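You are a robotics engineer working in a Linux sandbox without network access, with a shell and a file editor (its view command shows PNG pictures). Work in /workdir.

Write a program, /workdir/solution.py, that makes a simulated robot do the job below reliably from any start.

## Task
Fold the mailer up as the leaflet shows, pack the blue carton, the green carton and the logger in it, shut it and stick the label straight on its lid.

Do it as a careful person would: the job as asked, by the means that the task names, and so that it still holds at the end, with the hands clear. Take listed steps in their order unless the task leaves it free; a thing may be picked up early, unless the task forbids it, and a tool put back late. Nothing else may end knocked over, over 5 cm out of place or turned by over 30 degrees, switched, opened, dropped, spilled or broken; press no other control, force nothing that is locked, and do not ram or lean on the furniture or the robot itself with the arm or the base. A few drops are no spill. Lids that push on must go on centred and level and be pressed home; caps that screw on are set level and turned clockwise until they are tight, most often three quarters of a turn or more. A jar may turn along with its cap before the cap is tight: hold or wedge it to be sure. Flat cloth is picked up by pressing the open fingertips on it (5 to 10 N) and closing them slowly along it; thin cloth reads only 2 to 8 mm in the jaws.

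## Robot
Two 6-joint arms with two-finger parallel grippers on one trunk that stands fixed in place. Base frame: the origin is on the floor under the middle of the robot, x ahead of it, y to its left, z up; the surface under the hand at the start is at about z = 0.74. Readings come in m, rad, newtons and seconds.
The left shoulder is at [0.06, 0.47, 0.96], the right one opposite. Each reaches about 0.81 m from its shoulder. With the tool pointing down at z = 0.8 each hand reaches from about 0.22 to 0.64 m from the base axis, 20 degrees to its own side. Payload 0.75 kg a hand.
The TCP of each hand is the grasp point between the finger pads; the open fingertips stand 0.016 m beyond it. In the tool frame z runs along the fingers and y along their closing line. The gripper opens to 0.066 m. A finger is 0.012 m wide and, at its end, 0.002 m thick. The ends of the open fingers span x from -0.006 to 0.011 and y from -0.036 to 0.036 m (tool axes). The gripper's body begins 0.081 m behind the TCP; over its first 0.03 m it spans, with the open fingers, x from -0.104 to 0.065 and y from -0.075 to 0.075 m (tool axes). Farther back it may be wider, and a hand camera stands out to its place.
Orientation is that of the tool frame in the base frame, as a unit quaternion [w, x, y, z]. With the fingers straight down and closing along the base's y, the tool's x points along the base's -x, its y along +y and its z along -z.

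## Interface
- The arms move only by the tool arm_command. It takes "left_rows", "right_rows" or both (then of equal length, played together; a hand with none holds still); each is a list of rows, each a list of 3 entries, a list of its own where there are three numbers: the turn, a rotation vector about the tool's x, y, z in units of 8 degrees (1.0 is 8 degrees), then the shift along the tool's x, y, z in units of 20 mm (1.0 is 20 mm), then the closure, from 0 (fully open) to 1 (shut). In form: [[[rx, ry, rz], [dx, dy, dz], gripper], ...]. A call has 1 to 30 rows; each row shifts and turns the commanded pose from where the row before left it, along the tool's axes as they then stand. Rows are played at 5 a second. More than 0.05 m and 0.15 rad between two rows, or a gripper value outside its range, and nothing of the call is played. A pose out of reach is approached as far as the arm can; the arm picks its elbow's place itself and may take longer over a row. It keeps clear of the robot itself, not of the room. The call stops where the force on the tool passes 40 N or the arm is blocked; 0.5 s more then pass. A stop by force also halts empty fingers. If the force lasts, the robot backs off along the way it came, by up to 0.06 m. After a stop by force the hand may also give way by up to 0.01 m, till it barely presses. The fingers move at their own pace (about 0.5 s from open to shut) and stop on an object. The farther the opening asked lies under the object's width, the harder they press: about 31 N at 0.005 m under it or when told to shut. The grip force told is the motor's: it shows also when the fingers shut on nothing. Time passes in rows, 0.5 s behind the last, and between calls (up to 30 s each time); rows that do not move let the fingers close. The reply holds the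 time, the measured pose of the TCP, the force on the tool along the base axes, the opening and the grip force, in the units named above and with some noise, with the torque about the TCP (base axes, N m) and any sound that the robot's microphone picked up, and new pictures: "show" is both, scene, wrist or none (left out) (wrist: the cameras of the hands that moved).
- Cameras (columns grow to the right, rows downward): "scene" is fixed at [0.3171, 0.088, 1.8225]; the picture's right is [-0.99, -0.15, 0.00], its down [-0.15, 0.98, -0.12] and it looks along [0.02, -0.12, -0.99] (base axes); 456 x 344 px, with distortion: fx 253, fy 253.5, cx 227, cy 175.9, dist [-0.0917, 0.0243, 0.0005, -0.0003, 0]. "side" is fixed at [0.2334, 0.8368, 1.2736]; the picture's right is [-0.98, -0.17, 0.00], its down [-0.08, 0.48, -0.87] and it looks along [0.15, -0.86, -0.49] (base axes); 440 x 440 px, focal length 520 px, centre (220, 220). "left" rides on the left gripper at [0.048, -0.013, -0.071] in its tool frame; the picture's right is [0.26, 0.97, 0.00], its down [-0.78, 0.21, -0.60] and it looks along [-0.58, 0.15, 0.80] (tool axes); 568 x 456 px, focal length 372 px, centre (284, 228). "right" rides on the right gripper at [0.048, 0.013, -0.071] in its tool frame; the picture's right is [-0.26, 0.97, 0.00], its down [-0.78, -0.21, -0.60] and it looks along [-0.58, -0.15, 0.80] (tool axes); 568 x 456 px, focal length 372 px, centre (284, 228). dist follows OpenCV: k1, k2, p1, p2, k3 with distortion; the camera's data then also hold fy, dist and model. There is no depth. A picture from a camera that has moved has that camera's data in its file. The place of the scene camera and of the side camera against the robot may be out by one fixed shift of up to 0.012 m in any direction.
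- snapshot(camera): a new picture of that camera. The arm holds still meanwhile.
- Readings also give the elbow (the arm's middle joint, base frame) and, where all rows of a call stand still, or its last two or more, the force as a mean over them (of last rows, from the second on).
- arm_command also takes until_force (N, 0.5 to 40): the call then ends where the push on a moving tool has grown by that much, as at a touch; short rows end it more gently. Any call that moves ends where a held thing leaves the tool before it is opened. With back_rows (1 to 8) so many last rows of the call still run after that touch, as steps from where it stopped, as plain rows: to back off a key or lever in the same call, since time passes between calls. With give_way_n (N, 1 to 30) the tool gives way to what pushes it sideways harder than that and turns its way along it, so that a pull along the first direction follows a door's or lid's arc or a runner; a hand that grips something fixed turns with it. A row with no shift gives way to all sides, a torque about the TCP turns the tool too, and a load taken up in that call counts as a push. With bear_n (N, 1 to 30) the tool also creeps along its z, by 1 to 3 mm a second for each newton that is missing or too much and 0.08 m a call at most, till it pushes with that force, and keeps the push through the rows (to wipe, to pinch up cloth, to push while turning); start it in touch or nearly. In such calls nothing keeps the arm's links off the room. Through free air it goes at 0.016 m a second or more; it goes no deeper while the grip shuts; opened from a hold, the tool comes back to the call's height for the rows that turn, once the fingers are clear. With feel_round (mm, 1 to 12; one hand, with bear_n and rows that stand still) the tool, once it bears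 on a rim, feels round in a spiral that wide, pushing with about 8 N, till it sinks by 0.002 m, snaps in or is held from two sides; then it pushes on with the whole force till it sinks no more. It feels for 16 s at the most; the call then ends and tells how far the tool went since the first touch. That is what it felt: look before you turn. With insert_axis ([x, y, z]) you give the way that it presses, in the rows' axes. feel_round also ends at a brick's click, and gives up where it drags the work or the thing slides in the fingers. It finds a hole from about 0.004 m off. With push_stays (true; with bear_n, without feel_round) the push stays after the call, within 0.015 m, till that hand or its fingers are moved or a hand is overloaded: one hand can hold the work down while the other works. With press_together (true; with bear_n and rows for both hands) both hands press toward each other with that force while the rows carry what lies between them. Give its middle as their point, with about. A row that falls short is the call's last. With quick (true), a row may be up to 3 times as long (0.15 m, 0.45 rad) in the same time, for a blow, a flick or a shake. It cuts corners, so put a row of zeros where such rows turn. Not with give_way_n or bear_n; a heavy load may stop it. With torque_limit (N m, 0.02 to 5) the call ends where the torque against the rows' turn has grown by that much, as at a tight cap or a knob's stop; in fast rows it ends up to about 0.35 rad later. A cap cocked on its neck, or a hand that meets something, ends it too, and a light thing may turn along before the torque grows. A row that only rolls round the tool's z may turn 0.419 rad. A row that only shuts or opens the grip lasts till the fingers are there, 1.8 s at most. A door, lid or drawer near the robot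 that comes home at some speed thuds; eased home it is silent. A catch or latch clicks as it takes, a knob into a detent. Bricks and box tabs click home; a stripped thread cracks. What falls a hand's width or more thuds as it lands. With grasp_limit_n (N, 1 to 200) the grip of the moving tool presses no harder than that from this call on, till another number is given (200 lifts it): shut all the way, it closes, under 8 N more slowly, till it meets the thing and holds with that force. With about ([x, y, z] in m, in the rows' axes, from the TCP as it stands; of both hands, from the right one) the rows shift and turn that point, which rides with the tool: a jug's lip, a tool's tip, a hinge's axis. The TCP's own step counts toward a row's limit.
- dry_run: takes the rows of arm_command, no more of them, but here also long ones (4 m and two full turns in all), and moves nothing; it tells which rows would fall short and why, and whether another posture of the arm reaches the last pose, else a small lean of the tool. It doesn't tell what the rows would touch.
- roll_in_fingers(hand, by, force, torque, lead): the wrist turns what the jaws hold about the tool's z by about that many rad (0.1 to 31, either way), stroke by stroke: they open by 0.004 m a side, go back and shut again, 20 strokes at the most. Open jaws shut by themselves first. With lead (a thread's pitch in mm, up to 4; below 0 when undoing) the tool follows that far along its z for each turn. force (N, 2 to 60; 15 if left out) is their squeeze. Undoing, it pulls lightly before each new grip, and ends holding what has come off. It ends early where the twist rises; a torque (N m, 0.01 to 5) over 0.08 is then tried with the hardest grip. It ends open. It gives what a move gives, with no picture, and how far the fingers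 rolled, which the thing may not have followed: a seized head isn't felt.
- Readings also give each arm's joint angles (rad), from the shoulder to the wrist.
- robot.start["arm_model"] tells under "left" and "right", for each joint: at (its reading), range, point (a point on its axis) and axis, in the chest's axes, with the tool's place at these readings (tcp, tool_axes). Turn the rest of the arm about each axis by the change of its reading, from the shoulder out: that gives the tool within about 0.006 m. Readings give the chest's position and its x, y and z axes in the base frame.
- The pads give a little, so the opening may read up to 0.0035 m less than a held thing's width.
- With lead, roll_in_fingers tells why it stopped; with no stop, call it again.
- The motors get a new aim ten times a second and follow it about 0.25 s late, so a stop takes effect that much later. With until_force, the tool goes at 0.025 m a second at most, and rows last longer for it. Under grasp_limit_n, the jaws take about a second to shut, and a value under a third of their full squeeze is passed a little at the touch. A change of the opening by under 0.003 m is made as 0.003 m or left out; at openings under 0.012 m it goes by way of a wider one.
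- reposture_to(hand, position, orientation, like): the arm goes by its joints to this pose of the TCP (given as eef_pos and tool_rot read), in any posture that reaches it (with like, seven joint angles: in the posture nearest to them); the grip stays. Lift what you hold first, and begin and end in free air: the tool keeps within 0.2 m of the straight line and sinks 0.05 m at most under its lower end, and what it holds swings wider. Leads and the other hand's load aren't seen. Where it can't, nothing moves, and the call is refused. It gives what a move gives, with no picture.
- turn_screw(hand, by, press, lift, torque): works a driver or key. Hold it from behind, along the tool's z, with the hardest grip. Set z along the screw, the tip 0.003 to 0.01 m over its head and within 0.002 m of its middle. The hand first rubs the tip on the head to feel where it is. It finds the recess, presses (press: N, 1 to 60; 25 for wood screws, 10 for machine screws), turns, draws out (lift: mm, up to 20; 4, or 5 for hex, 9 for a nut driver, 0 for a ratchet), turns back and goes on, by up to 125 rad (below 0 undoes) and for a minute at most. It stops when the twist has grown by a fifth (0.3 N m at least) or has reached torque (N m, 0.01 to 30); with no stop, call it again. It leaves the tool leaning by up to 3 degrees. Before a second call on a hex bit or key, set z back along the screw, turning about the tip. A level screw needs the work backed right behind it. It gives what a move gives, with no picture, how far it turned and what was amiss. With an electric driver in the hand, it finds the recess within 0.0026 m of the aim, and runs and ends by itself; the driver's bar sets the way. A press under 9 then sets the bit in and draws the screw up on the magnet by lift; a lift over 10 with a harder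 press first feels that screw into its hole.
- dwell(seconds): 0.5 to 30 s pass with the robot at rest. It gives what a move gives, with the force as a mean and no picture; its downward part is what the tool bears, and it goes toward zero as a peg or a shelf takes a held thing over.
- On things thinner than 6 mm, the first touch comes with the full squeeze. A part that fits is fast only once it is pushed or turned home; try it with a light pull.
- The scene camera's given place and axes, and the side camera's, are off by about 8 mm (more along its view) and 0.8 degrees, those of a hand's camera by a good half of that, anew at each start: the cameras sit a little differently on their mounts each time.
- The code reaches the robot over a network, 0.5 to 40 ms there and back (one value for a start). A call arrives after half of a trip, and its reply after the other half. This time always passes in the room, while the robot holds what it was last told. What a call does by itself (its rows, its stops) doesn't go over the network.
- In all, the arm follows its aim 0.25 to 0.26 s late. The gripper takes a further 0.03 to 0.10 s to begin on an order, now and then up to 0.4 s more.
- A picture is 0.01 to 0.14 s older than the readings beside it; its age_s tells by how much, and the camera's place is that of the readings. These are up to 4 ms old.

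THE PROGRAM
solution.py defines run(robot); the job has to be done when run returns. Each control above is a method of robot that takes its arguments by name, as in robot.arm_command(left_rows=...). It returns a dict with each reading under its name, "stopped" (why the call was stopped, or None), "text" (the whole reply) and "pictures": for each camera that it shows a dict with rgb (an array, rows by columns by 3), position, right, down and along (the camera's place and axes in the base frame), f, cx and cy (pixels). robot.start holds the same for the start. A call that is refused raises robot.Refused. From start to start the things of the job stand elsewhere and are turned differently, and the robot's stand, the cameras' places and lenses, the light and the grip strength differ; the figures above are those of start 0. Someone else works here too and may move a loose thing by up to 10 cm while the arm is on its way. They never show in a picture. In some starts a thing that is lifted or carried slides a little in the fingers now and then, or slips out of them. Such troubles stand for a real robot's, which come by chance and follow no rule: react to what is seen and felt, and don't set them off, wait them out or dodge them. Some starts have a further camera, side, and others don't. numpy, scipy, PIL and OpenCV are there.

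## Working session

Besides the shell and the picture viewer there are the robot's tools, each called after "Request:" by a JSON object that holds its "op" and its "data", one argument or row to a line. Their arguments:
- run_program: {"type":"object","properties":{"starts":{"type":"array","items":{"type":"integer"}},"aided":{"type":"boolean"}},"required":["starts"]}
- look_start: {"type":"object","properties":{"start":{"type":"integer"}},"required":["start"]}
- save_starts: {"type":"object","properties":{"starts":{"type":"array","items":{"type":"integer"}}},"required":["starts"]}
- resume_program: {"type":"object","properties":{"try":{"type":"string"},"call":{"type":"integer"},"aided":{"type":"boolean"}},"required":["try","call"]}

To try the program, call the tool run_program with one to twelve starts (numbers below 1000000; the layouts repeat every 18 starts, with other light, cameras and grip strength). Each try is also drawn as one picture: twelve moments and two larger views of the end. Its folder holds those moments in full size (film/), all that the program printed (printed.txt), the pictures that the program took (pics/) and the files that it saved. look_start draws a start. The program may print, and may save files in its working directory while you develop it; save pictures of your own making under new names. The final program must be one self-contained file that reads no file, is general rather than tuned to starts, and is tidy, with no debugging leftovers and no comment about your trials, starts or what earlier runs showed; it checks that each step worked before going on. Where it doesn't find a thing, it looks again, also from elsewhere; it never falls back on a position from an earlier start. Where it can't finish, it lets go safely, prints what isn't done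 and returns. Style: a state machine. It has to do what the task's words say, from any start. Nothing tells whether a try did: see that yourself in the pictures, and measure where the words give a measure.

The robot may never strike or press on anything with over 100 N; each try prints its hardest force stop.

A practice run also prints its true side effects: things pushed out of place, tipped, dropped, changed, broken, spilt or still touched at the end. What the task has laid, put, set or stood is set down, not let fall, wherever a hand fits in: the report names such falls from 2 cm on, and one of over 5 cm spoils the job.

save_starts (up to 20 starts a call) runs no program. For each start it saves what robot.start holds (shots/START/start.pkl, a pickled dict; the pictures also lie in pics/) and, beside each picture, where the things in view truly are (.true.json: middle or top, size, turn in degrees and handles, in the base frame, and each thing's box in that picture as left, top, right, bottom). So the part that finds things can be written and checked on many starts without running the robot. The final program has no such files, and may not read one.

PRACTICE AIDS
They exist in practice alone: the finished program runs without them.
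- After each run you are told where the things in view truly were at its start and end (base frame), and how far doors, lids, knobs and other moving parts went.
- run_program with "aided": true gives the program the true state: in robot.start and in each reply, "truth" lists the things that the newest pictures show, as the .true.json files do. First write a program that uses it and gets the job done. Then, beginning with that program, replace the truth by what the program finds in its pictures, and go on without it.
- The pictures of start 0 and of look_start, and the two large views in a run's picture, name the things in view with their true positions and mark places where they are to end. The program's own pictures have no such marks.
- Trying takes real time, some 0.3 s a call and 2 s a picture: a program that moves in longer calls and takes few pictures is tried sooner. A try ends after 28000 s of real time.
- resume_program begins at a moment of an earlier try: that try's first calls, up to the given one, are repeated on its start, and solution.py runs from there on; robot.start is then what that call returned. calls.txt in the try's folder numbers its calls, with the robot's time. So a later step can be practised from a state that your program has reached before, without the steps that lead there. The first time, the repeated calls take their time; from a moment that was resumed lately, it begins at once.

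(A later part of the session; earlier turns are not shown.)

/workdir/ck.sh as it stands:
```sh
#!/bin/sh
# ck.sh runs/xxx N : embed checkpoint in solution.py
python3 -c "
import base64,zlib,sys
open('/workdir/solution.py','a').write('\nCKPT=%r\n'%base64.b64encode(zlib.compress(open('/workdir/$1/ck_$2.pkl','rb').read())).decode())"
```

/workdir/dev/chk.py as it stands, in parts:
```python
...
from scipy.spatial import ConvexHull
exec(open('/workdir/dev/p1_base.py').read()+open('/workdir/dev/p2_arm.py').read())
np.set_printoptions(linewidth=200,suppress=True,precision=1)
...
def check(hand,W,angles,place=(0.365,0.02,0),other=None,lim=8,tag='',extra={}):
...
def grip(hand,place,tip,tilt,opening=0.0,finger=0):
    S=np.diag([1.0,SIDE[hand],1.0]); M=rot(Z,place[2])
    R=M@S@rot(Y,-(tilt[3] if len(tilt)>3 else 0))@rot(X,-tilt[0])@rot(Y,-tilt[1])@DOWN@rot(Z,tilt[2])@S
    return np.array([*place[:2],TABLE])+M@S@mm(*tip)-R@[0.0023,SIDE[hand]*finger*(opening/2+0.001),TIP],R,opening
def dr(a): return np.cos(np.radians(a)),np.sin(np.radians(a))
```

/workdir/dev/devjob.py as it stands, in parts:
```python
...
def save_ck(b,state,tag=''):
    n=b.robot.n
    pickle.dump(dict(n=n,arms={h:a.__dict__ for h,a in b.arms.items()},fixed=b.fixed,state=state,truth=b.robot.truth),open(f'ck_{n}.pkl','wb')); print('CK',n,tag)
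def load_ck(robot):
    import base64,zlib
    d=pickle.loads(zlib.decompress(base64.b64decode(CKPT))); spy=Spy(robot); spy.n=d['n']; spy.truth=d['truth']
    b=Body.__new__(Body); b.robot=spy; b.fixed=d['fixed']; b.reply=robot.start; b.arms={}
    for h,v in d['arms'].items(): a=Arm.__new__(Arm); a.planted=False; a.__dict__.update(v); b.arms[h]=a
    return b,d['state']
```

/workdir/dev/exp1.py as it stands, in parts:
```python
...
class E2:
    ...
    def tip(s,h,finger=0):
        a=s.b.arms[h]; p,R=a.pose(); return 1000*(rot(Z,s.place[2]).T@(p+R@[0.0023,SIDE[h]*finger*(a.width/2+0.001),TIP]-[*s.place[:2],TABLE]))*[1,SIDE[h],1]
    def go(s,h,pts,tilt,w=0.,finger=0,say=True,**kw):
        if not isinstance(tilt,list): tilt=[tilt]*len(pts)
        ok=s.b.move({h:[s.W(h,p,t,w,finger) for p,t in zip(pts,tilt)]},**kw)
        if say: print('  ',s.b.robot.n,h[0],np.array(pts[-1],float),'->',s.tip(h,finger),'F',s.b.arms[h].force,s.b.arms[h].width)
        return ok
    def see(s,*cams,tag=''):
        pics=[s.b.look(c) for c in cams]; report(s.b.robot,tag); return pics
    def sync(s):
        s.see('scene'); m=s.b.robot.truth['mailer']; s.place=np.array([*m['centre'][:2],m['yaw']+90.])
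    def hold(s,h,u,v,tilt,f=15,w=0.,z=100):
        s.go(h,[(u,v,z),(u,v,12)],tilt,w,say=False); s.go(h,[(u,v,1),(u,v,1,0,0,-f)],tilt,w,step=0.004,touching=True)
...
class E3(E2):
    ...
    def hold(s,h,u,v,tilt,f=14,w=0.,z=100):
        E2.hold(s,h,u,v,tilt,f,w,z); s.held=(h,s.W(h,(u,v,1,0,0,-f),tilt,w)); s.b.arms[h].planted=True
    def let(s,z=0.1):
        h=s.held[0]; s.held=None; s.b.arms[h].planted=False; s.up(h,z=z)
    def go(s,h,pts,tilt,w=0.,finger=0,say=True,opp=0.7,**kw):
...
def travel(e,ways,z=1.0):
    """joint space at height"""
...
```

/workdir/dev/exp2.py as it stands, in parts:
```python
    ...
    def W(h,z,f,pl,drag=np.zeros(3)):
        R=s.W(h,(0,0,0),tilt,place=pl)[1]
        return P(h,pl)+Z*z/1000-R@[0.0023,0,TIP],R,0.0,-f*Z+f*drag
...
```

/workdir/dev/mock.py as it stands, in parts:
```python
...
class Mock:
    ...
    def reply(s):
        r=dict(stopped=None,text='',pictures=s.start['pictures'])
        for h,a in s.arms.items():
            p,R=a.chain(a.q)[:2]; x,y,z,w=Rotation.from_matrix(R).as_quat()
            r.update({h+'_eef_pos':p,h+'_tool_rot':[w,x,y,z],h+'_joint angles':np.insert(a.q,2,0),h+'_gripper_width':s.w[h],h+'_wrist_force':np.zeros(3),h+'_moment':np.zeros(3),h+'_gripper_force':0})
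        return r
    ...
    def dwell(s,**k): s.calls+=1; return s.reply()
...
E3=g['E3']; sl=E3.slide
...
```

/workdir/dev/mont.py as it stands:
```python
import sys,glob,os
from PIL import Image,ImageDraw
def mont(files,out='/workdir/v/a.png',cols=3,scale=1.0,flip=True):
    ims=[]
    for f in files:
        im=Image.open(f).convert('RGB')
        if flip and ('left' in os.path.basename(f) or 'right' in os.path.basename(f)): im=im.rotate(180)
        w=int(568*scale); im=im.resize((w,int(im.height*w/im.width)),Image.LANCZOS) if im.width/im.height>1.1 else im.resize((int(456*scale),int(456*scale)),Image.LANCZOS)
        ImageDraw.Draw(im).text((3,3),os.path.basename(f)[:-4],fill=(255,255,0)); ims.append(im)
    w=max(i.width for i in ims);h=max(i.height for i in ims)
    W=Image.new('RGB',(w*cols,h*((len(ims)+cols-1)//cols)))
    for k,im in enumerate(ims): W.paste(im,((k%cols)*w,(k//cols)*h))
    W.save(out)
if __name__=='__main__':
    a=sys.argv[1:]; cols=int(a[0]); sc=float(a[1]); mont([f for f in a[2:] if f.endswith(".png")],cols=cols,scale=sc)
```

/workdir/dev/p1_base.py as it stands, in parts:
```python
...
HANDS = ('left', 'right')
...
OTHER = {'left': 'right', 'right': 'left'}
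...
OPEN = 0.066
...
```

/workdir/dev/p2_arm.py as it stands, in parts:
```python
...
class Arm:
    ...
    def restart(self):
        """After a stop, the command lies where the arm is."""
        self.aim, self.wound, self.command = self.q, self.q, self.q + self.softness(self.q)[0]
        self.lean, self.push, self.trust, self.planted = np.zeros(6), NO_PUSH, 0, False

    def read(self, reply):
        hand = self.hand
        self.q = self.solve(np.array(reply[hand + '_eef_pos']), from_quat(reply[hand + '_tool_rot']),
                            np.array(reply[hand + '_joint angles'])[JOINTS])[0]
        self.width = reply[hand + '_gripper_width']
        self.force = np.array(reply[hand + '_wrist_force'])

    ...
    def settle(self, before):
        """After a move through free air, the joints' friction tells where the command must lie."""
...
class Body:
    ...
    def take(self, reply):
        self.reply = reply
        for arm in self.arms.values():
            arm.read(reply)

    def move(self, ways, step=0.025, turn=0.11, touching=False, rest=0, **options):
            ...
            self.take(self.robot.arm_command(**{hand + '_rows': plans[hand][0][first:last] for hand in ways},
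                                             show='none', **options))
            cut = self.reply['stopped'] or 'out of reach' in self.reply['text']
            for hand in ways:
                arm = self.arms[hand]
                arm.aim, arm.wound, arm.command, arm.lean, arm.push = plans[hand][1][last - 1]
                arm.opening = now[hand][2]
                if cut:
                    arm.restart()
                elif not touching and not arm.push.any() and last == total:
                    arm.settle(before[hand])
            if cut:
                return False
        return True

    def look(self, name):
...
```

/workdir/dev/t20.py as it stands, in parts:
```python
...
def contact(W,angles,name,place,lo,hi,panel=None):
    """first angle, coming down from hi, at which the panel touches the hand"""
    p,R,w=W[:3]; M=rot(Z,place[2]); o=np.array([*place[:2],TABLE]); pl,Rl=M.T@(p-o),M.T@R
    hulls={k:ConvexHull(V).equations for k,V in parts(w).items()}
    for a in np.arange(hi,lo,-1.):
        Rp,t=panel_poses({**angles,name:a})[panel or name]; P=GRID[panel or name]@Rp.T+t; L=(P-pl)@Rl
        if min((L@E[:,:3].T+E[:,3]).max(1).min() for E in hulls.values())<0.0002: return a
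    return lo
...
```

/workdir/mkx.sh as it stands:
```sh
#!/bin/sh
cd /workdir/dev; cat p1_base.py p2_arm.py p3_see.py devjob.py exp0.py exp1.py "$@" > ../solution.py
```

```bash
cd /workdir && cat > dev/t21.py <<'EOF'
exec(open('/workdir/dev/t20.py').read().split("if __name__")[0])
def ear(s,phi,th=77):
    c,sn=dr(th); r,rho=24,np.interp(phi,(0,90,150),(41,38,34))
    n=np.array([-s*sn,0,c]); H=np.array([s*(54+r*c),92.4,1.4+r*sn]); cp,sp=dr(phi)
    d=cp*Y+sp*n; out=sp*Y-cp*n
    tilt=(np.interp(phi,(20,60,90),(27,16,12)),np.interp(phi,(0,30,60),(0,6,12)),90) if s>0 else (10,np.interp(phi,(0,60),(-6,0)),90)
    return H+rho*d+out*np.interp(phi,(0,90),(2,6)),tilt
pl=(0.36,0.02,0); A={'front':77,'back':82,'tuck':15,'right front ear':80,'right back ear':80}; h='left'
H=grip(OTHER[h],pl,(-7,112,3),(0,19,0),OPEN); check(OTHER[h],H,A,pl,lim=15,tag='hold')
for s,nm in((1,'back ear'),(-1,'front ear')):
  B={**A,h+' back ear':80} if s<0 else A
  for phi in(-45 if s<0 else -20,0,30,45,60,90,120,140):
    p,t=ear(s,phi); W=grip(h,pl,p,t,*((OPEN,1) if s>0 else ())); a=contact(W,B,h+' '+nm,pl,phi-25,phi+45)
    check(h,W,{**B,h+' '+nm:max(a,0)},pl,H,tag=f'{phi} -> {a} {p}',lim=18)
EOF
python3 dev/t21.py
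```

```text
hold r reach 0.440  q [-0.5  0.7  1.4] low 65  floor:-1[f+1 z15 @-12,-78] lid:5[d405 z-80 @185,-84] Rwing:5[d405 z-79 @184,-130] Router:-0[f-1 z15 @-10,-148] Rtop:2[f-1 z14 @-14,-151] Rinner:7[f-1 z12 @-20,-157]
-20 -> -18.0 [ 74.9 130.2  21.2] l reach 0.408  q [ 0.8  0.6 -1.6] low 70  lid:7[d405 z-77 @203,84] tuck:7[d405 z-103 @235,80] Lbear:14[f+1 z-5 @100,127] Lwing:5[d405 z-80 @183,130] Louter:13[f-1 z29 @-1,138]
0 -> -1.0 [ 61.3 133.4  24.3] l reach 0.395  q [ 0.8  0.6 -1.6] low 73  Lbear:0[f+1 z-1 @97,133] Lwing:10[f+1 z-52 @156,130] Louter:15[f+1 z31 @55,143]
30 -> 31.0 [ 42.7 128.7  28.6] l reach 0.371  q [ 0.7  0.4 -1.5] low 76  Lbear:-0[f+1 z0 @98,130] Lwing:1[f+1 z-50 @157,130] Louter:13[f-1 z29 @-31,135]
45 -> 48.0 [ 34.9 123.2  30.4] l reach 0.371  q [ 0.4  0.3 -1.2] low 80  Lbear:-0[f+1 z0 @98,130] Lfear:10[f-1 z-12 @-91,141] Lwing:9[body z-72 @183,130] Louter:12[f-1 z28 @-37,129]
60 -> 64.0 [ 28.8 115.9  31.9] l reach 0.376  q [ 0.1  0.3 -0.8] low 84  floor:17[f-1 z33 @-46,96] front:11[f-1 z-18 @-108,92] Lbear:-0[f+1 z0 @98,130] Lfear:0[f-1 z-22 @-105,119] Lwing:18[body z-64 @175,130] Louter:11[f-1 z27 @-43,123]
90 -> 94.0 [22.4 98.4 33.3] l reach 0.396  q [-0.1  0.4 -0.6]   floor:14[f-1 z30 @-52,96] front:-5[f-1 z-22 @-109,92] Lbear:-0[f+1 z0 @100,126] Lfear:-6[f-1 z-22 @-106,108] Louter:12[f-1 z28 @-49,108]
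120 -> 125.0 [26.1 79.6 32.5] l reach 0.413  q [-0.1  0.5 -0.5]   floor:12[f-1 z28 @-45,87] front:-4[f-1 z-27 @-109,92] Lbear:-0[f+1 z1 @99,128] Lfear:-4[f-1 z-26 @-107,93] HAND:22[d405 z-62 @-66,-37]
140 -> 144.0 [33.2 69.7 30.8] l reach 0.425  q [-0.1  0.5 -0.5] low 88  floor:11[f-1 z26 @-39,78] front:-0[f-1 z-31 @-109,89] lid:14[body z-67 @176,84] Lbear:-0[f+1 z1 @99,129] Lfear:4[f-1 z-30 @-106,92] Lwing:13[body z-68 @172,105] HAND:14[d405 z-71 @-50,-37]
-45 -> -2.0 [-89.  120.   17.9] l reach 0.376  q [ 0.3  0.6 -0.9] low 89 plate 18 front:16[f+1 z-17 @-108,92] Lfear:1[f+1 z-18 @-105,117]
0 -> 33.0 [-61.3 133.4  24.3] l reach 0.384  q [ 0.3  0.7 -1. ]   Lfear:0[f+1 z-8 @-99,129] Louter:18[f+1 z33 @-49,150]
30 -> 51.0 [-42.7 128.7  28.6] l reach 0.393  q [ 0.3  0.7 -1. ]   Lfear:-0[f+1 z-3 @-95,135]
45 -> 62.0 [-34.9 123.2  30.4] l reach 0.398  q [ 0.2  0.7 -0.9]   Lfear:0[f+1 z-1 @-94,138]
60 -> 72.0 [-28.8 115.9  31.9] l reach 0.404  q [ 0.2  0.7 -0.9]   Lfear:-0[f+1 z0 @-93,139]
90 -> 97.0 [-22.4  98.4  33.3] l reach 0.422  q [ 0.2  0.7 -0.9]   lid:16[body z-65 @171,84] tuck:17[body z-145 @255,73] Lfear:0[f-1 z-4 @-101,125] Lwing:15[body z-66 @165,130]
120 -> 129.0 [-26.1  79.6  32.5] l reach 0.433  q [ 0.2  0.7 -0.8]   Lfear:0[f-1 z-2 @-100,127] HAND:22[d405 z-62 @-57,-37]
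140 -> 147.0 [-33.2  69.7  30.8] l reach 0.437  q [ 0.2  0.7 -0.8]   front:15[f-1 z-12 @-109,92] Lfear:-0[f-1 z-1 @-98,130] HAND:13[d405 z-71 @-54,-37]
```

```bash
cd /workdir && cat > dev/e22.py <<'EOF'
def ear(s,phi,th=77):
    c,sn=dr(th); r,rho=24,np.interp(phi,(0,90,150),(41,38,34))
    n=np.array([-s*sn,0,c]); H=np.array([s*(54+r*c),92.4,1.4+r*sn]); cp,sp=dr(phi)
    d=cp*Y+sp*n; out=sp*Y-cp*n
    tilt=(np.interp(phi,(25,60,90),(30,16,12)),np.interp(phi,(0,30,60,100),(0,4,12,17)),90) if s>0 else (10,np.interp(phi,(0,60),(-6,0)),90)
    return H+rho*d+out*np.interp(phi,(0,90),(2,6)),tilt,(np.interp(phi,(40,90),(OPEN,0.03)) if s>0 else 0.)
def ears(e,h):
    b=e.b; o=OTHER[h]; HT=(0,19,0)
    p,t,w=ear(1,-22)
    e.travel({o:e.W(o,(-7,112,110),HT,OPEN),h:e.W(h,(p[0],175,110),t,w,1)})
    e.hold(o,-7,112,HT,16,OPEN); e.sync()
    def sweep(s,L,**k): P=[ear(s,a) for a in L]; e.go(h,[p[0] for p in P],[p[1] for p in P],[p[2] for p in P],1,touching=True,step=0.012,**k)
    e.go(h,[(p[0],175,35),p+[0,20,0]],t,w,1)
    sweep(1,[-22,-10,0,15,30]); e.see(h); sweep(1,[45,60,75]); e.see(h); sweep(1,[90,105,120,136],rest=20); e.see(h,'side')
    sweep(1,[120,105,90,75,60]); p,t,w=ear(1,60); p2,t2,_=ear(-1,-50); e.see(h)
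    e.go(h,[p+[0,35,40],(p2[0],p2[1]+10,75),p2+[0,10,0]],[t,t2,t2],[w,0,0],1)
    sweep(-1,[-50,-25,0,20,40,60]); e.see(h); sweep(-1,[80,100,116,132],rest=20); e.see(h)
    sweep(-1,[110,90,70,55]); p,t,w=ear(-1,55); e.go(h,[p+[0,20,70]],t); e.let(); e.see(h,'side'); e.sync()
def run(robot):
    b,place=load_ck(robot); e=E3(b,place); e.sync()
    ears(e,'left'); save_ck(b,e.place); ears(e,'right'); save_ck(b,e.place)
EOF
./mkx.sh exp2.py e22.py && ./ck.sh runs/042_start17 160 && python3 dev/mock.py
```

```text
mock ok 52 calls 299 rows
```

Request:
{"op": "resume_program", "data": {
  "try": "042_start17",
  "call": 160,
  "aided": true
}}

```text
start 17: the program ran to its end; ended at 299 s after 52 calls; force stops 1, the hardest at 41 N; side effects: none; picture: runs/043_start17/film.png
truly, at the start (base frame, m): mailer middle [0.34, 0.048, 0.741], turned -90.0 degrees; blue carton middle [0.439, 0.474, 0.763], turned -26.0 degrees; mailer inside top [0.344, 0.048, 0.743], turned -90.0 degrees; green carton middle [0.406, 0.407, 0.758], turned -26.0 degrees; logger middle [0.374, 0.342, 0.757], turned -26.0 degrees; label middle [0.359, -0.316, 0.815], turned -83.0 degrees; mailer front wall middle [0.258, 0.048, 0.741], turned to -0.0 degrees (shut 90.0, open 0.0); mailer right front ear middle [0.26, -0.068, 0.741], turned to -0.0 degrees (shut 90.0, open 0.0); mailer right outer wall middle [0.34, -0.075, 0.741], turned to -0.0 degrees (shut 90.0, open 0.0); mailer right wall top middle [0.34, -0.106, 0.741], turned to 0.0 degrees (shut 90.0, open 0.0); mailer back wall middle [0.421, 0.049, 0.741], turned to -0.0 degrees (shut 90.0, open 0.0); mailer right inner wall middle [0.34, -0.136, 0.741], turned to 0.0 degrees (shut 90.0, open 0.0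); mailer right back ear middle [0.42, -0.067, 0.741], turned to 0.0 degrees (shut 90.0, open 0.0); mailer left front ear middle [0.259, 0.164, 0.741], turned to -0.0 degrees (shut 90.0, open 0.0); mailer left outer wall middle [0.339, 0.172, 0.741], turned to -0.0 degrees (shut 90.0, open 0.0); mailer left wall top middle [0.339, 0.203, 0.741], turned to 0.0 degrees (shut 90.0, open 0.0)
truly, at the end (base frame, m): mailer middle [0.379, 0.007, 0.742], turned -93.0 degrees; blue carton middle [0.439, 0.474, 0.763], turned -26.0 degrees; mailer inside top [0.383, 0.007, 0.743], turned -93.0 degrees; green carton middle [0.406, 0.407, 0.758], turned -26.0 degrees; logger middle [0.374, 0.342, 0.757], turned -26.0 degrees; label middle [0.359, -0.316, 0.815], turned -83.0 degrees; mailer left front ear middle [0.345, 0.108, 0.773], turned to 74.9 degrees (shut 90.0, open 0.0); mailer right front ear middle [0.333, -0.09, 0.773], turned to 73.6 degrees (shut 90.0, open 0.0); mailer left back ear middle [0.427, 0.103, 0.774], turned to 74.0 degrees (shut 90.0, open 0.0); mailer left lid wing middle [0.477, 0.106, 0.843], turned to -0.1 degrees (shut 90.0, open 0.0); mailer right lid wing middle [0.448, -0.089, 0.849], turned to 68.0 degrees (shut 90.0, open 0.0); mailer left outer wall middle [0.386, 0.13, 0.742], turned to -0.0 degrees (shut 90.0, open 0.0); mailer left wall top middle [0.388, 0.161, 0.742], turned to 1.1 degrees (shut 90.0, open 0.0); mailer right back ear middle [0.415, -0.093, 0.774], turned to 76.0 degrees (shut 90.0, open 0.0); mailer right outer wall middle [0.372, -0.116, 0.742], turned to 0.0 degrees (shut 90.0, open 0.0); mailer right wall top middle [0.37, -0.147, 0.742], turned to -0.0 degrees (shut 90.0, open 0.0)
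truly, parts that move: mailer front wall turns from 90 (shut) to 0 (open) degrees: -0 at the start, -0 to 82.1 on the way, 73.3 at the end; mailer right front ear turns from 90 (shut) to 0 (open) degrees: -0 at the start, -0 to 130.8 on the way, 73.6 at the end; mailer right outer wall turns from 90 (shut) to 0 (open) degrees: -0 at the start, -0 to 0.1 on the way, 0 at the end; mailer right wall top turns from 90 (shut) to 0 (open) degrees: 0 at the start, -0.5 to 0 on the way, -0 at the end; mailer back wall turns from 90 (shut) to 0 (open) degrees: -0 at the start, -0 to 71.2 on the way, 70.3 at the end; mailer right inner wall turns from 90 (shut) to 0 (open) degrees: 0 at the start, 0 to 0.5 on the way, 0.4 at the end; mailer right back ear turns from 90 (shut) to 0 (open) degrees: 0 at the start, -0.8 to 131.8 on the way, 76 at the end; mailer left front ear turns from 90 (shut) to 0 (open) degrees: -0 at the start, -6.9 to 132.4 on the way, 74.9 at the end
0.741] -4.0 tilt 0
   182 l [-30.6 118.5  31.4] -> [-26.  120.2  33.1] F [ 7.7 -6.1 -4.9] w0.0 | H [ -6.6 114.3   4.5] [ 0.  -0.5  0.9]
   183 l [-30.6 138.5 101.4] -> [-26.7 140.1 103.3] F [ 0.4  0.5 -5.1] w0.0 | H [ -6.6 114.2   4.5] [ 0.5 -0.4  1.6]
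[186]  back=70 front=77 Lbear=74 Lfear=75 Rbear=-1 | [0.375, 0.008, 0.741] -4.0 tilt 0
[187]  Lbear=74 Lfear=75 Rbear=-1 | [0.375, 0.008, 0.741] -4.0 tilt 0
CK 187 
   190 l [ -7. 112.   1.   0.   0. -16.] -> [ -7.  113.8   2.6] F [-1.6  2.4 25.4] w66.0
[191]  back=70 front=77 Lbear=74 Lfear=75 Ltop=1 Rbear=-1 | [0.375, 0.008, 0.741] -4.0 tilt 0
   192 r [ 76.2 149.7  20.9] -> [ 81.4 138.   41.5] F [-6.1 -4.2  4.2] w66.0 | H [ -7.  113.7   2.6] [-1.   2.4 26.4]
   193 r [ 42.7 128.7  28.6] -> [ 51.7 124.3  43.4] F [ 8.2  4.4 -6. ] w66.0 | H [ -7.  113.7   2.6] [-1.9  3.  26.2]
[194]  Lbear=74 Lfear=75 Ltop=1 Rbear=10 | [0.375, 0.008, 0.742] -4.0 tilt 0
   195 r [ 24.5 107.5  32.8] -> [ 40.6 113.   46.6] F [-4.3 -8.8  3.5] w40.9 | H [ -6.4 115.3   2.6] [-0.8 -0.3 28.9]
[196]  Lbear=74 Lfear=75 Ltop=1 Rbear=61 Rwing=64 | [0.379, 0.009, 0.742] -3.0 tilt 0
   197 r [31.5 71.4 31.2] -> [36.7 64.7 46.6] F [-4.9 -7.5  3.1] w30.0 | H [ -6.6 115.2   2.6] [ 0.3  0.8 28.9]
[199]  back=70 Lbear=74 Lfear=75 Ltop=1 Rbear=132 Rwing=68 | [0.379, 0.009, 0.742] -3.0 tilt 0
   200 r [ 28.8 115.9  31.9] -> [ 34.5 108.3  46.9] F [ 6.6  8.3 -4.3] w51.3 | H [ -6.6 115.2   2.6] [-0.1  0.7 28.7]
[201]  Lbear=74 Lfear=75 Ltop=1 Rbear=76 | [0.379, 0.009, 0.742] -3.0 tilt 0
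   202 r [-91.3 127.2  17.4] -> [-87.9 117.1  30. ] F [0.5 0.5 3.1] w0.0 | H [ -6.6 115.2   2.6] [-0.9  0.3 27.8]
   203 r [-28.8 115.9  31.9] -> [-27.  111.7  39.3] F [-5.9 -8.7  1.3] w0.0 | H [ -6.6 115.2   2.6] [-0.8  0.4 28.3]
[204]  front=77 Lbear=74 Lfear=75 Ltop=1 Rbear=76 Rfear=60 | [0.379, 0.009, 0.742] -3.0 tilt 0
   205 r [-30.   73.3  31.6] -> [-25.1  68.1  42.6] F [-4.8 -7.2  1.6] w0.0 | H [ -6.6 115.3   2.6] [-0.5  0.8 27.8]
[206]  front=75 Lbear=74 Lfear=75 Ltop=1 Rbear=76 Rfear=131 | [0.379, 0.009, 0.741] -3.0 tilt 0
   207 r [-30.6 118.5  31.4] -> [-26.3 112.6  41.3] F [ 6.7  9.4 -4.6] w0.0 | H [ -6.6 115.3   2.6] [-0.9  1.9 27.9]
   208 r [-30.6 138.5 101.4] -> [-27.  134.5 110. ] F [ 6.3  8.5 -4. ] w0.0 | H [ -6.6 115.3   2.6] [-0.3  0.8 27.7]
[211]  front=73 Lbear=74 Lfear=75 Ltop=1 Rbear=76 Rfear=74 Rwing=68 | [0.379, 0.007, 0.742] -3.0 tilt 0
[212]  Lbear=74 Lfear=75 Ltop=1 Rbear=76 Rfear=74 Rwing=68 | [0.379, 0.007, 0.742] -3.0 tilt 0
CK 212
```

```bash
cd /workdir && head -22 runs/043_start17/printed.txt | cut -c1-170; python3 dev/mont.py 4 0.7 $(ls runs/043_start17/pics/*left.png runs/043_start17/pics/*side.png | head -4) $(ls runs/043_start17/pics/*right.png | head -3) $(ls runs/043_start17/pics/*side.png | tail -1)
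```

```text
[161]   | [0.363, 0.023, 0.741] 0.0 tilt 0
   165 r [ -7. 112.   1.   0.   0. -16.] -> [ -8.1 111.5   3.8] F [-3.7 -5.3 26.7] w65.5
[166]  front=76 Lbear=-1 lid=1 Rbear=-1 tuck=15 | [0.364, 0.024, 0.741] 0.0 tilt 0
   167 l [ 76.2 149.7  20.9] -> [ 77.  148.4  20.9] F [-6.   2.6  3.4] w66.0 | H [ -9.1 112.4   3.8] [-2.2 -5.3 27.2]
   168 l [ 42.7 128.7  28.6] -> [ 45.8 131.3  27.8] F [ 7.2 -3.1 -6.5] w66.0 | H [ -9.1 112.4   3.8] [-2.3 -4.5 28.3]
[169]  Lbear=26 Rbear=-1 | [0.364, 0.024, 0.741] 0.0 tilt 0
   170 l [ 24.5 107.5  32.8] -> [ 29.1 110.   32.4] F [-6.   6.8  3.2] w47.5 | H [ -9.1 112.4   3.8] [-3.1 -4.6 27.4]
[171]  Lbear=74 Rbear=-1 | [0.364, 0.024, 0.741] 0.0 tilt 0
   172 l [31.5 71.4 31.2] -> [32.  72.1 30.8] F [-2.6  2.5  3.1] w29.4 | H [ -9.1 112.3   3.7] [-2.7 -4.7 26.8]
[174]  back=71 Lbear=131 Rbear=-1 | [0.364, 0.024, 0.741] 0.0 tilt 0
   175 l [ 28.8 115.9  31.9] -> [ 29.9 116.   32.1] F [ 6.3 -7.1 -5.7] w51.4 | H [ -9.1 112.3   3.7] [-3.5 -4.  28.2]
[176]  Lbear=74 Rbear=-1 | [0.364, 0.024, 0.741] 0.0 tilt 0
   > 177 stopped in row 10 (left hand): the force on the tool passed its limit at 41 N (the readings are from after the stop); the commanded pose is now the measured one
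   177 l [-91.3 127.2  17.4] -> [-86.1 125.9  24. ] F [-1.9  0.7  0.4] w23.1 | H [ -7.8 114.    4.1] [-1.8 -3.6  4.3]
CUT
   178 l [-28.8 115.9  31.9] -> [-21.2 123.7  32.5] F [-4.8  7.4  2.7] w0.0 | H [ -6.3 114.7   4.6] [-1.4 -2.2  2.5]
[179]  front=63 Lbear=74 Lfear=28 Rbear=-1 | [0.377, 0.018, 0.742] -7.0 tilt 0
   180 l [-30.   73.3  31.6] -> [-21.6  77.9  33.4] F [-4.2  6.8  2.2] w0.0 | H [ -6.5 114.4   4.6] [-0.8 -0.2  1.3]
[181]  front=82 Lbear=74 Lfear=132 Rbear=-1 | [0.375, 0.008, 0.741] -4.0 tilt 0
   182 l [-30.6 118.5  31.4] -> [-26.  120.2  33.1] F [ 7.7 -6.1 -4.9] w0.0 | H [ -6.6 114.3   4.5] [ 0.  -0.5  0.9]
   183 l [-30.6 138.5 101.4] -> [-26.7 140.1 103.3] F [ 0.4  0.5 -5.1] w0.0 | H [ -6.6 114.2   4.5] [ 0.5 -0.4  1.6]
[186]  back=70 front=77 Lbear=74 Lfear=75 Rbear=-1 | [0.375, 0.008, 0.741] -4.0 tilt 0
```

View /workdir/v/a.png

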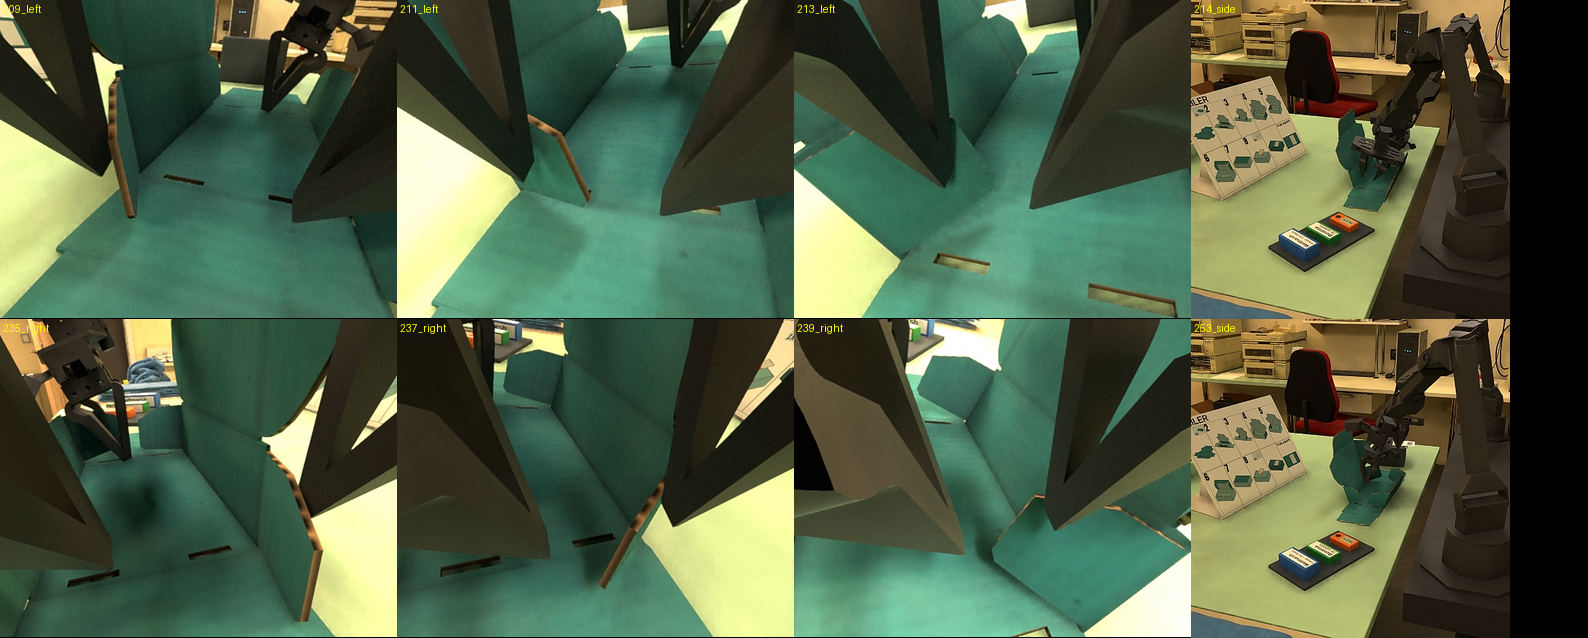

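```bash
cd /workdir && python3 - <<'EOF'
s=open('dev/p2_arm.py').read()
s=s.replace("""                if cut:
                    arm.restart()
                elif not touching and not arm.push.any() and last == total:
                    arm.settle(before[hand])
            if cut:
                return False
""","""                if not (cut or touching or arm.push.any()) and last == total:
                    arm.settle(before[hand])
            if cut:
                for hand in HANDS if self.reply['stopped'] else ways:
                    self.arms[hand].restart()
                return False
""")
open('dev/p2_arm.py','w').write(s)
s=open('dev/e22.py').read()
s=s.replace("def ears(e,h):","def ears(e,h,T):").replace("sweep(1,[90,105,120,136],rest=20);","sweep(1,[90,105,120,136]); b.take(b.robot.dwell(seconds=T[0]));").replace("sweep(-1,[80,100,116,132],rest=20);","sweep(-1,[80,100,116,132]); b.take(b.robot.dwell(seconds=T[1]));")
s=s.replace("e.go(h,[p+[0,35,40],(p2[0],p2[1]+10,75),p2+[0,10,0]],[t,t2,t2],[w,0,0],1)","e.go(h,[p+[0,35,40],(p2[0],p2[1]+10,75)],[t,t2],[w,0],1,grasp_limit_n=200,rest=3); e.go(h,[p2+[0,10,0]],t2)")
s=s.replace("ears(e,'left')","ears(e,'left',(30,12))").replace("ears(e,'right')","ears(e,'right',(8,20))").replace("; e.see(h); sweep(1,[45,60,75]); e.see(h);","; sweep(1,[45,60,75]);").replace("sweep(-1,[-50,-25,0,20,40,60]); e.see(h);","sweep(-1,[-50,-25,0,20,40,60]);")
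s=s.replace("touching=True,step=0.012,**k)","touching=True,step=0.012,say=False,**k)")
open('dev/e22.py','w').write(s)
EOF
./mkx.sh exp2.py e22.py && ./ck.sh runs/042_start17 160 && python3 dev/mock.py
```

```text
mock ok 52 calls 225 rows
```

Request:
{"op": "resume_program", "data": {
  "try": "042_start17",
  "call": 160,
  "aided": true
}}

```text
start 17: the program ran to its end; ended at 357 s after 52 calls; force stops 0; side effects: none; picture: runs/044_start17/film.png
truly, at the start (base frame, m): mailer middle [0.34, 0.048, 0.741], turned -90.0 degrees; blue carton middle [0.439, 0.474, 0.763], turned -26.0 degrees; mailer inside top [0.344, 0.048, 0.743], turned -90.0 degrees; green carton middle [0.406, 0.407, 0.758], turned -26.0 degrees; logger middle [0.374, 0.342, 0.757], turned -26.0 degrees; label middle [0.359, -0.316, 0.815], turned -83.0 degrees; mailer front wall middle [0.258, 0.048, 0.741], turned to -0.0 degrees (shut 90.0, open 0.0); mailer right front ear middle [0.26, -0.068, 0.741], turned to -0.0 degrees (shut 90.0, open 0.0); mailer right outer wall middle [0.34, -0.075, 0.741], turned to -0.0 degrees (shut 90.0, open 0.0); mailer right wall top middle [0.34, -0.106, 0.741], turned to 0.0 degrees (shut 90.0, open 0.0); mailer back wall middle [0.421, 0.049, 0.741], turned to -0.0 degrees (shut 90.0, open 0.0); mailer right inner wall middle [0.34, -0.136, 0.741], turned to 0.0 degrees (shut 90.0, open 0.0); mailer right back ear middle [0.42, -0.067, 0.741], turned to 0.0 degrees (shut 90.0, open 0.0); mailer left front ear middle [0.259, 0.164, 0.741], turned to -0.0 degrees (shut 90.0, open 0.0); mailer left outer wall middle [0.339, 0.172, 0.741], turned to -0.0 degrees (shut 90.0, open 0.0); mailer left wall top middle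 [0.339, 0.203, 0.741], turned to 0.0 degrees (shut 90.0, open 0.0)
truly, at the end (base frame, m): mailer middle [0.368, 0.024, 0.741], turned -89.0 degrees; blue carton middle [0.439, 0.474, 0.763], turned -26.0 degrees; mailer inside top [0.372, 0.024, 0.743], turned -89.0 degrees; green carton middle [0.406, 0.407, 0.758], turned -26.0 degrees; logger middle [0.374, 0.342, 0.757], turned -26.0 degrees; label middle [0.359, -0.316, 0.815], turned -83.0 degrees; mailer left front ear middle [0.326, 0.119, 0.774], turned to 81.0 degrees (shut 90.0, open 0.0); mailer right front ear middle [0.331, -0.073, 0.774], turned to 82.3 degrees (shut 90.0, open 0.0); mailer left lid wing middle [0.446, 0.13, 0.847], turned to 0.3 degrees (shut 90.0, open 0.0); mailer left back ear middle [0.404, 0.121, 0.772], turned to 79.0 degrees (shut 90.0, open 0.0); mailer left outer wall middle [0.366, 0.147, 0.741], turned to -0.0 degrees (shut 90.0, open 0.0); mailer right wall top middle [0.372, -0.131, 0.742], turned to 0.1 degrees (shut 90.0, open 0.0); mailer right outer wall middle [0.371, -0.1, 0.742], turned to 0.0 degrees (shut 90.0, open 0.0); mailer right back ear middle [0.416, -0.085, 0.771], turned to 43.0 degrees (shut 90.0, open 0.0); mailer right lid wing middle [0.452, -0.079, 0.847], turned to -1.3 degrees (shut 90.0, open 0.0); mailer left wall top middle [0.365, 0.178, 0.742], turned to 1.1 degrees (shut 90.0, open 0.0)
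truly, parts that move: mailer front wall turns from 90 (shut) to 0 (open) degrees: -0 at the start, -0 to 82.5 on the way, 71.3 at the end; mailer right front ear turns from 90 (shut) to 0 (open) degrees: -0 at the start, -0 to 140.4 on the way, 82.3 at the end; mailer right outer wall turns from 90 (shut) to 0 (open) degrees: -0 at the start, -0 to 0.1 on the way, 0 at the end; mailer right wall top turns from 90 (shut) to 0 (open) degrees: 0 at the start, -0.5 to 0.1 on the way, 0.1 at the end; mailer back wall turns from 90 (shut) to 0 (open) degrees: -0 at the start, -0 to 76.8 on the way, 76.8 at the end; mailer right inner wall turns from 90 (shut) to 0 (open) degrees: 0 at the start, 0 to 0.4 on the way, 0.4 at the end; mailer right back ear turns from 90 (shut) to 0 (open) degrees: 0 at the start, -0.8 to 61.4 on the way, 43 at the end; mailer left front ear turns from 90 (shut) to 0 (open) degrees: -0 at the start, -0 to 141 on the way, 81 at the end
[161]   | [0.363, 0.023, 0.741] 0.0 tilt 0
   165 r [ -7. 112.   1.   0.   0. -16.] -> [ -8.4 110.4   3.9] F [-0.5 -1.2 25.9] w65.8
[166]  front=76 Lbear=-1 lid=1 Rbear=-1 tuck=15 | [0.363, 0.023, 0.741] 0.0 tilt 0
   167 l [ 76.2 149.7  20.9] -> [ 76.6 148.8  21.1] F [-5.   3.8  3.9] w66.0 | H [ -8.4 110.4   3.8] [-1.9 -0.3 26.2]
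[173]  back=71 Lbear=133 Rbear=-1 | [0.363, 0.023, 0.741] 0.0 tilt 0
[175]  Lbear=79 Rbear=-1 | [0.363, 0.023, 0.741] 0.0 tilt 0
   176 l [-91.3 127.2  75. ] -> [-91.  125.7  74.7] F [-5.   4.9  0.7] w0.0 | H [ -8.4 110.4   3.8] [-0.9 -1.5 25.9]
   177 l [-91.3 127.2  17.4] -> [-91.6 127.9  16.5] F [ 0.5 -1.4  2.9] w0.0 | H [ -8.4 110.4   3.8] [-1.3 -1.7 27. ]
[181]  front=79 Lbear=79 Lfear=138 Rbear=-1 | [0.363, 0.023, 0.741] 0.0 tilt 0
   183 l [-30.6 138.5 101.4] -> [-31.2 137.6 102.3] F [ 1.1 -0.1 -5.5] w0.0 | H [ -8.3 110.4   3.8] [-1.8 -0.3 25.6]
[186]  front=73 Lbear=79 Lfear=81 Rbear=-1 | [0.363, 0.023, 0.741] 0.0 tilt 0
[187]  Lbear=79 Lfear=81 Rbear=-1 | [0.363, 0.023, 0.741] 0.0 tilt 0
CK 187 
   190 l [ -7. 112.   1.   0.   0. -16.] -> [ -7.1 112.1   2.7] F [ 2.6 -4.1 24.4] w66.0
[191]  front=73 Lbear=79 Lfear=81 Ltop=1 Rbear=-1 | [0.364, 0.023, 0.742] 0.0 tilt 0
   192 r [ 76.2 149.7  20.9] -> [ 75.6 148.8  20. ] F [-4.5 -3.4  4.3] w66.0 | H [ -8.2 112.    2.7] [ 3.2 -3.6 26.1]
[198]  Lbear=79 Lfear=81 Louter=4 Ltop=1 Rbear=57 Rwing=-1 | [0.372, 0.027, 0.747] 3.0 tilt 4
[200]  Lbear=79 Lfear=81 Ltop=1 Rbear=61 | [0.369, 0.026, 0.742] 2.0 tilt 0
   201 r [-91.3 127.2  75. ] -> [-91.6 125.9  75. ] F [-2.9 -4.6  1. ] w0.0 | H [ -7.9 115.5   2.6] [-1.3  1.4 29.6]
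   202 r [-91.3 127.2  17.4] -> [-91.  127.2  18.1] F [0.8 1.2 4.1] w0.0 | H [ -7.9 115.5   2.6] [-2.   2.1 29.7]
[206]  back=77 front=76 Lbear=79 Lfear=81 Ltop=1 Rbear=43 Rfear=139 | [0.369, 0.026, 0.741] 2.0 tilt 0
   208 r [-30.6 138.5 101.4] -> [-30.2 137.3 101.3] F [ 6.   7.5 -2.5] w0.0 | H [ -8.  115.3   2.6] [-1.6  3.3 29.7]
[211]  front=71 Lbear=79 Lfear=81 Ltop=1 Rbear=43 Rfear=82 Rwing=-1 | [0.368, 0.024, 0.741] 1.0 tilt 0
[212]  Lbear=79 Lfear=81 Ltop=1 Rbear=43 Rfear=82 Rwing=-1 | [0.368, 0.024, 0.741] 1.0 tilt 0
CK 212
```

```bash
cd /workdir && ls runs/044_start17/pics/*.png | tail -12; python3 dev/mont.py 4 0.7 $(ls runs/044_start17/pics/*right.png | head -3) $(ls runs/044_start17/pics/*side.png | tail -2| head -1) $(ls runs/044_start17/pics/*left.png | head -2)
```

```text
runs/044_start17/pics/224_left.png
runs/044_start17/pics/228_left.png
runs/044_start17/pics/229_side.png
runs/044_start17/pics/230_scene.png
runs/044_start17/pics/234_scene.png
runs/044_start17/pics/240_right.png
runs/044_start17/pics/241_side.png
runs/044_start17/pics/244_right.png
runs/044_start17/pics/251_right.png
runs/044_start17/pics/255_right.png
runs/044_start17/pics/256_side.png
runs/044_start17/pics/257_scene.png
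```

View /workdir/v/a.png

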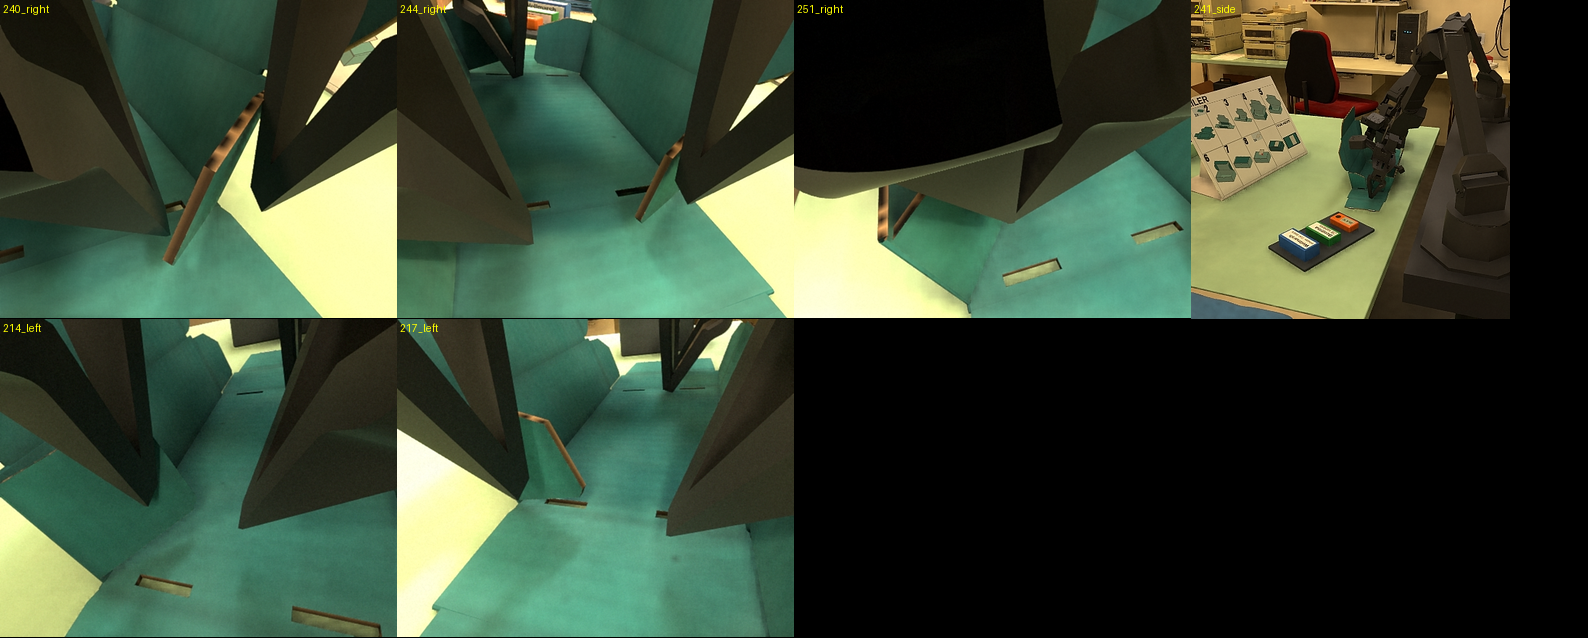

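```bash
cd /workdir && python3 - <<'EOF'
s=open('dev/e22.py').read()
s=s.split("def run(")[0].replace("sweep(1,[-22,-10,0,15,30]); sweep(1,[45,60,75]); sweep(1,[90,105,120,136]);","""for L in ([-22,-10,0,15,30],[37,45],[52,60],[67,75],[82,90],[97,105,112,120,128,136]): sweep(1,L); print(L[-1],ear(1,L[-1])[0],e.tip(h,1),b.arms[h].force,b.arms[h].width,b.reply[h+'_gripper_force'],b.arms[h].q[3:]); e.see(h)
   """)
s+="""def run(robot):
    b,place=load_ck(robot); e=E3(b,place); e.sync()
    ears(e,'right',(6,6)); save_ck(b,e.place)
"""
open('dev/e23.py','w').write(s)
EOF
./mkx.sh exp2.py e23.py && ./ck.sh runs/044_start17 187 && python3 dev/mock.py
```

```text
mock ok 35 calls 109 rows
```

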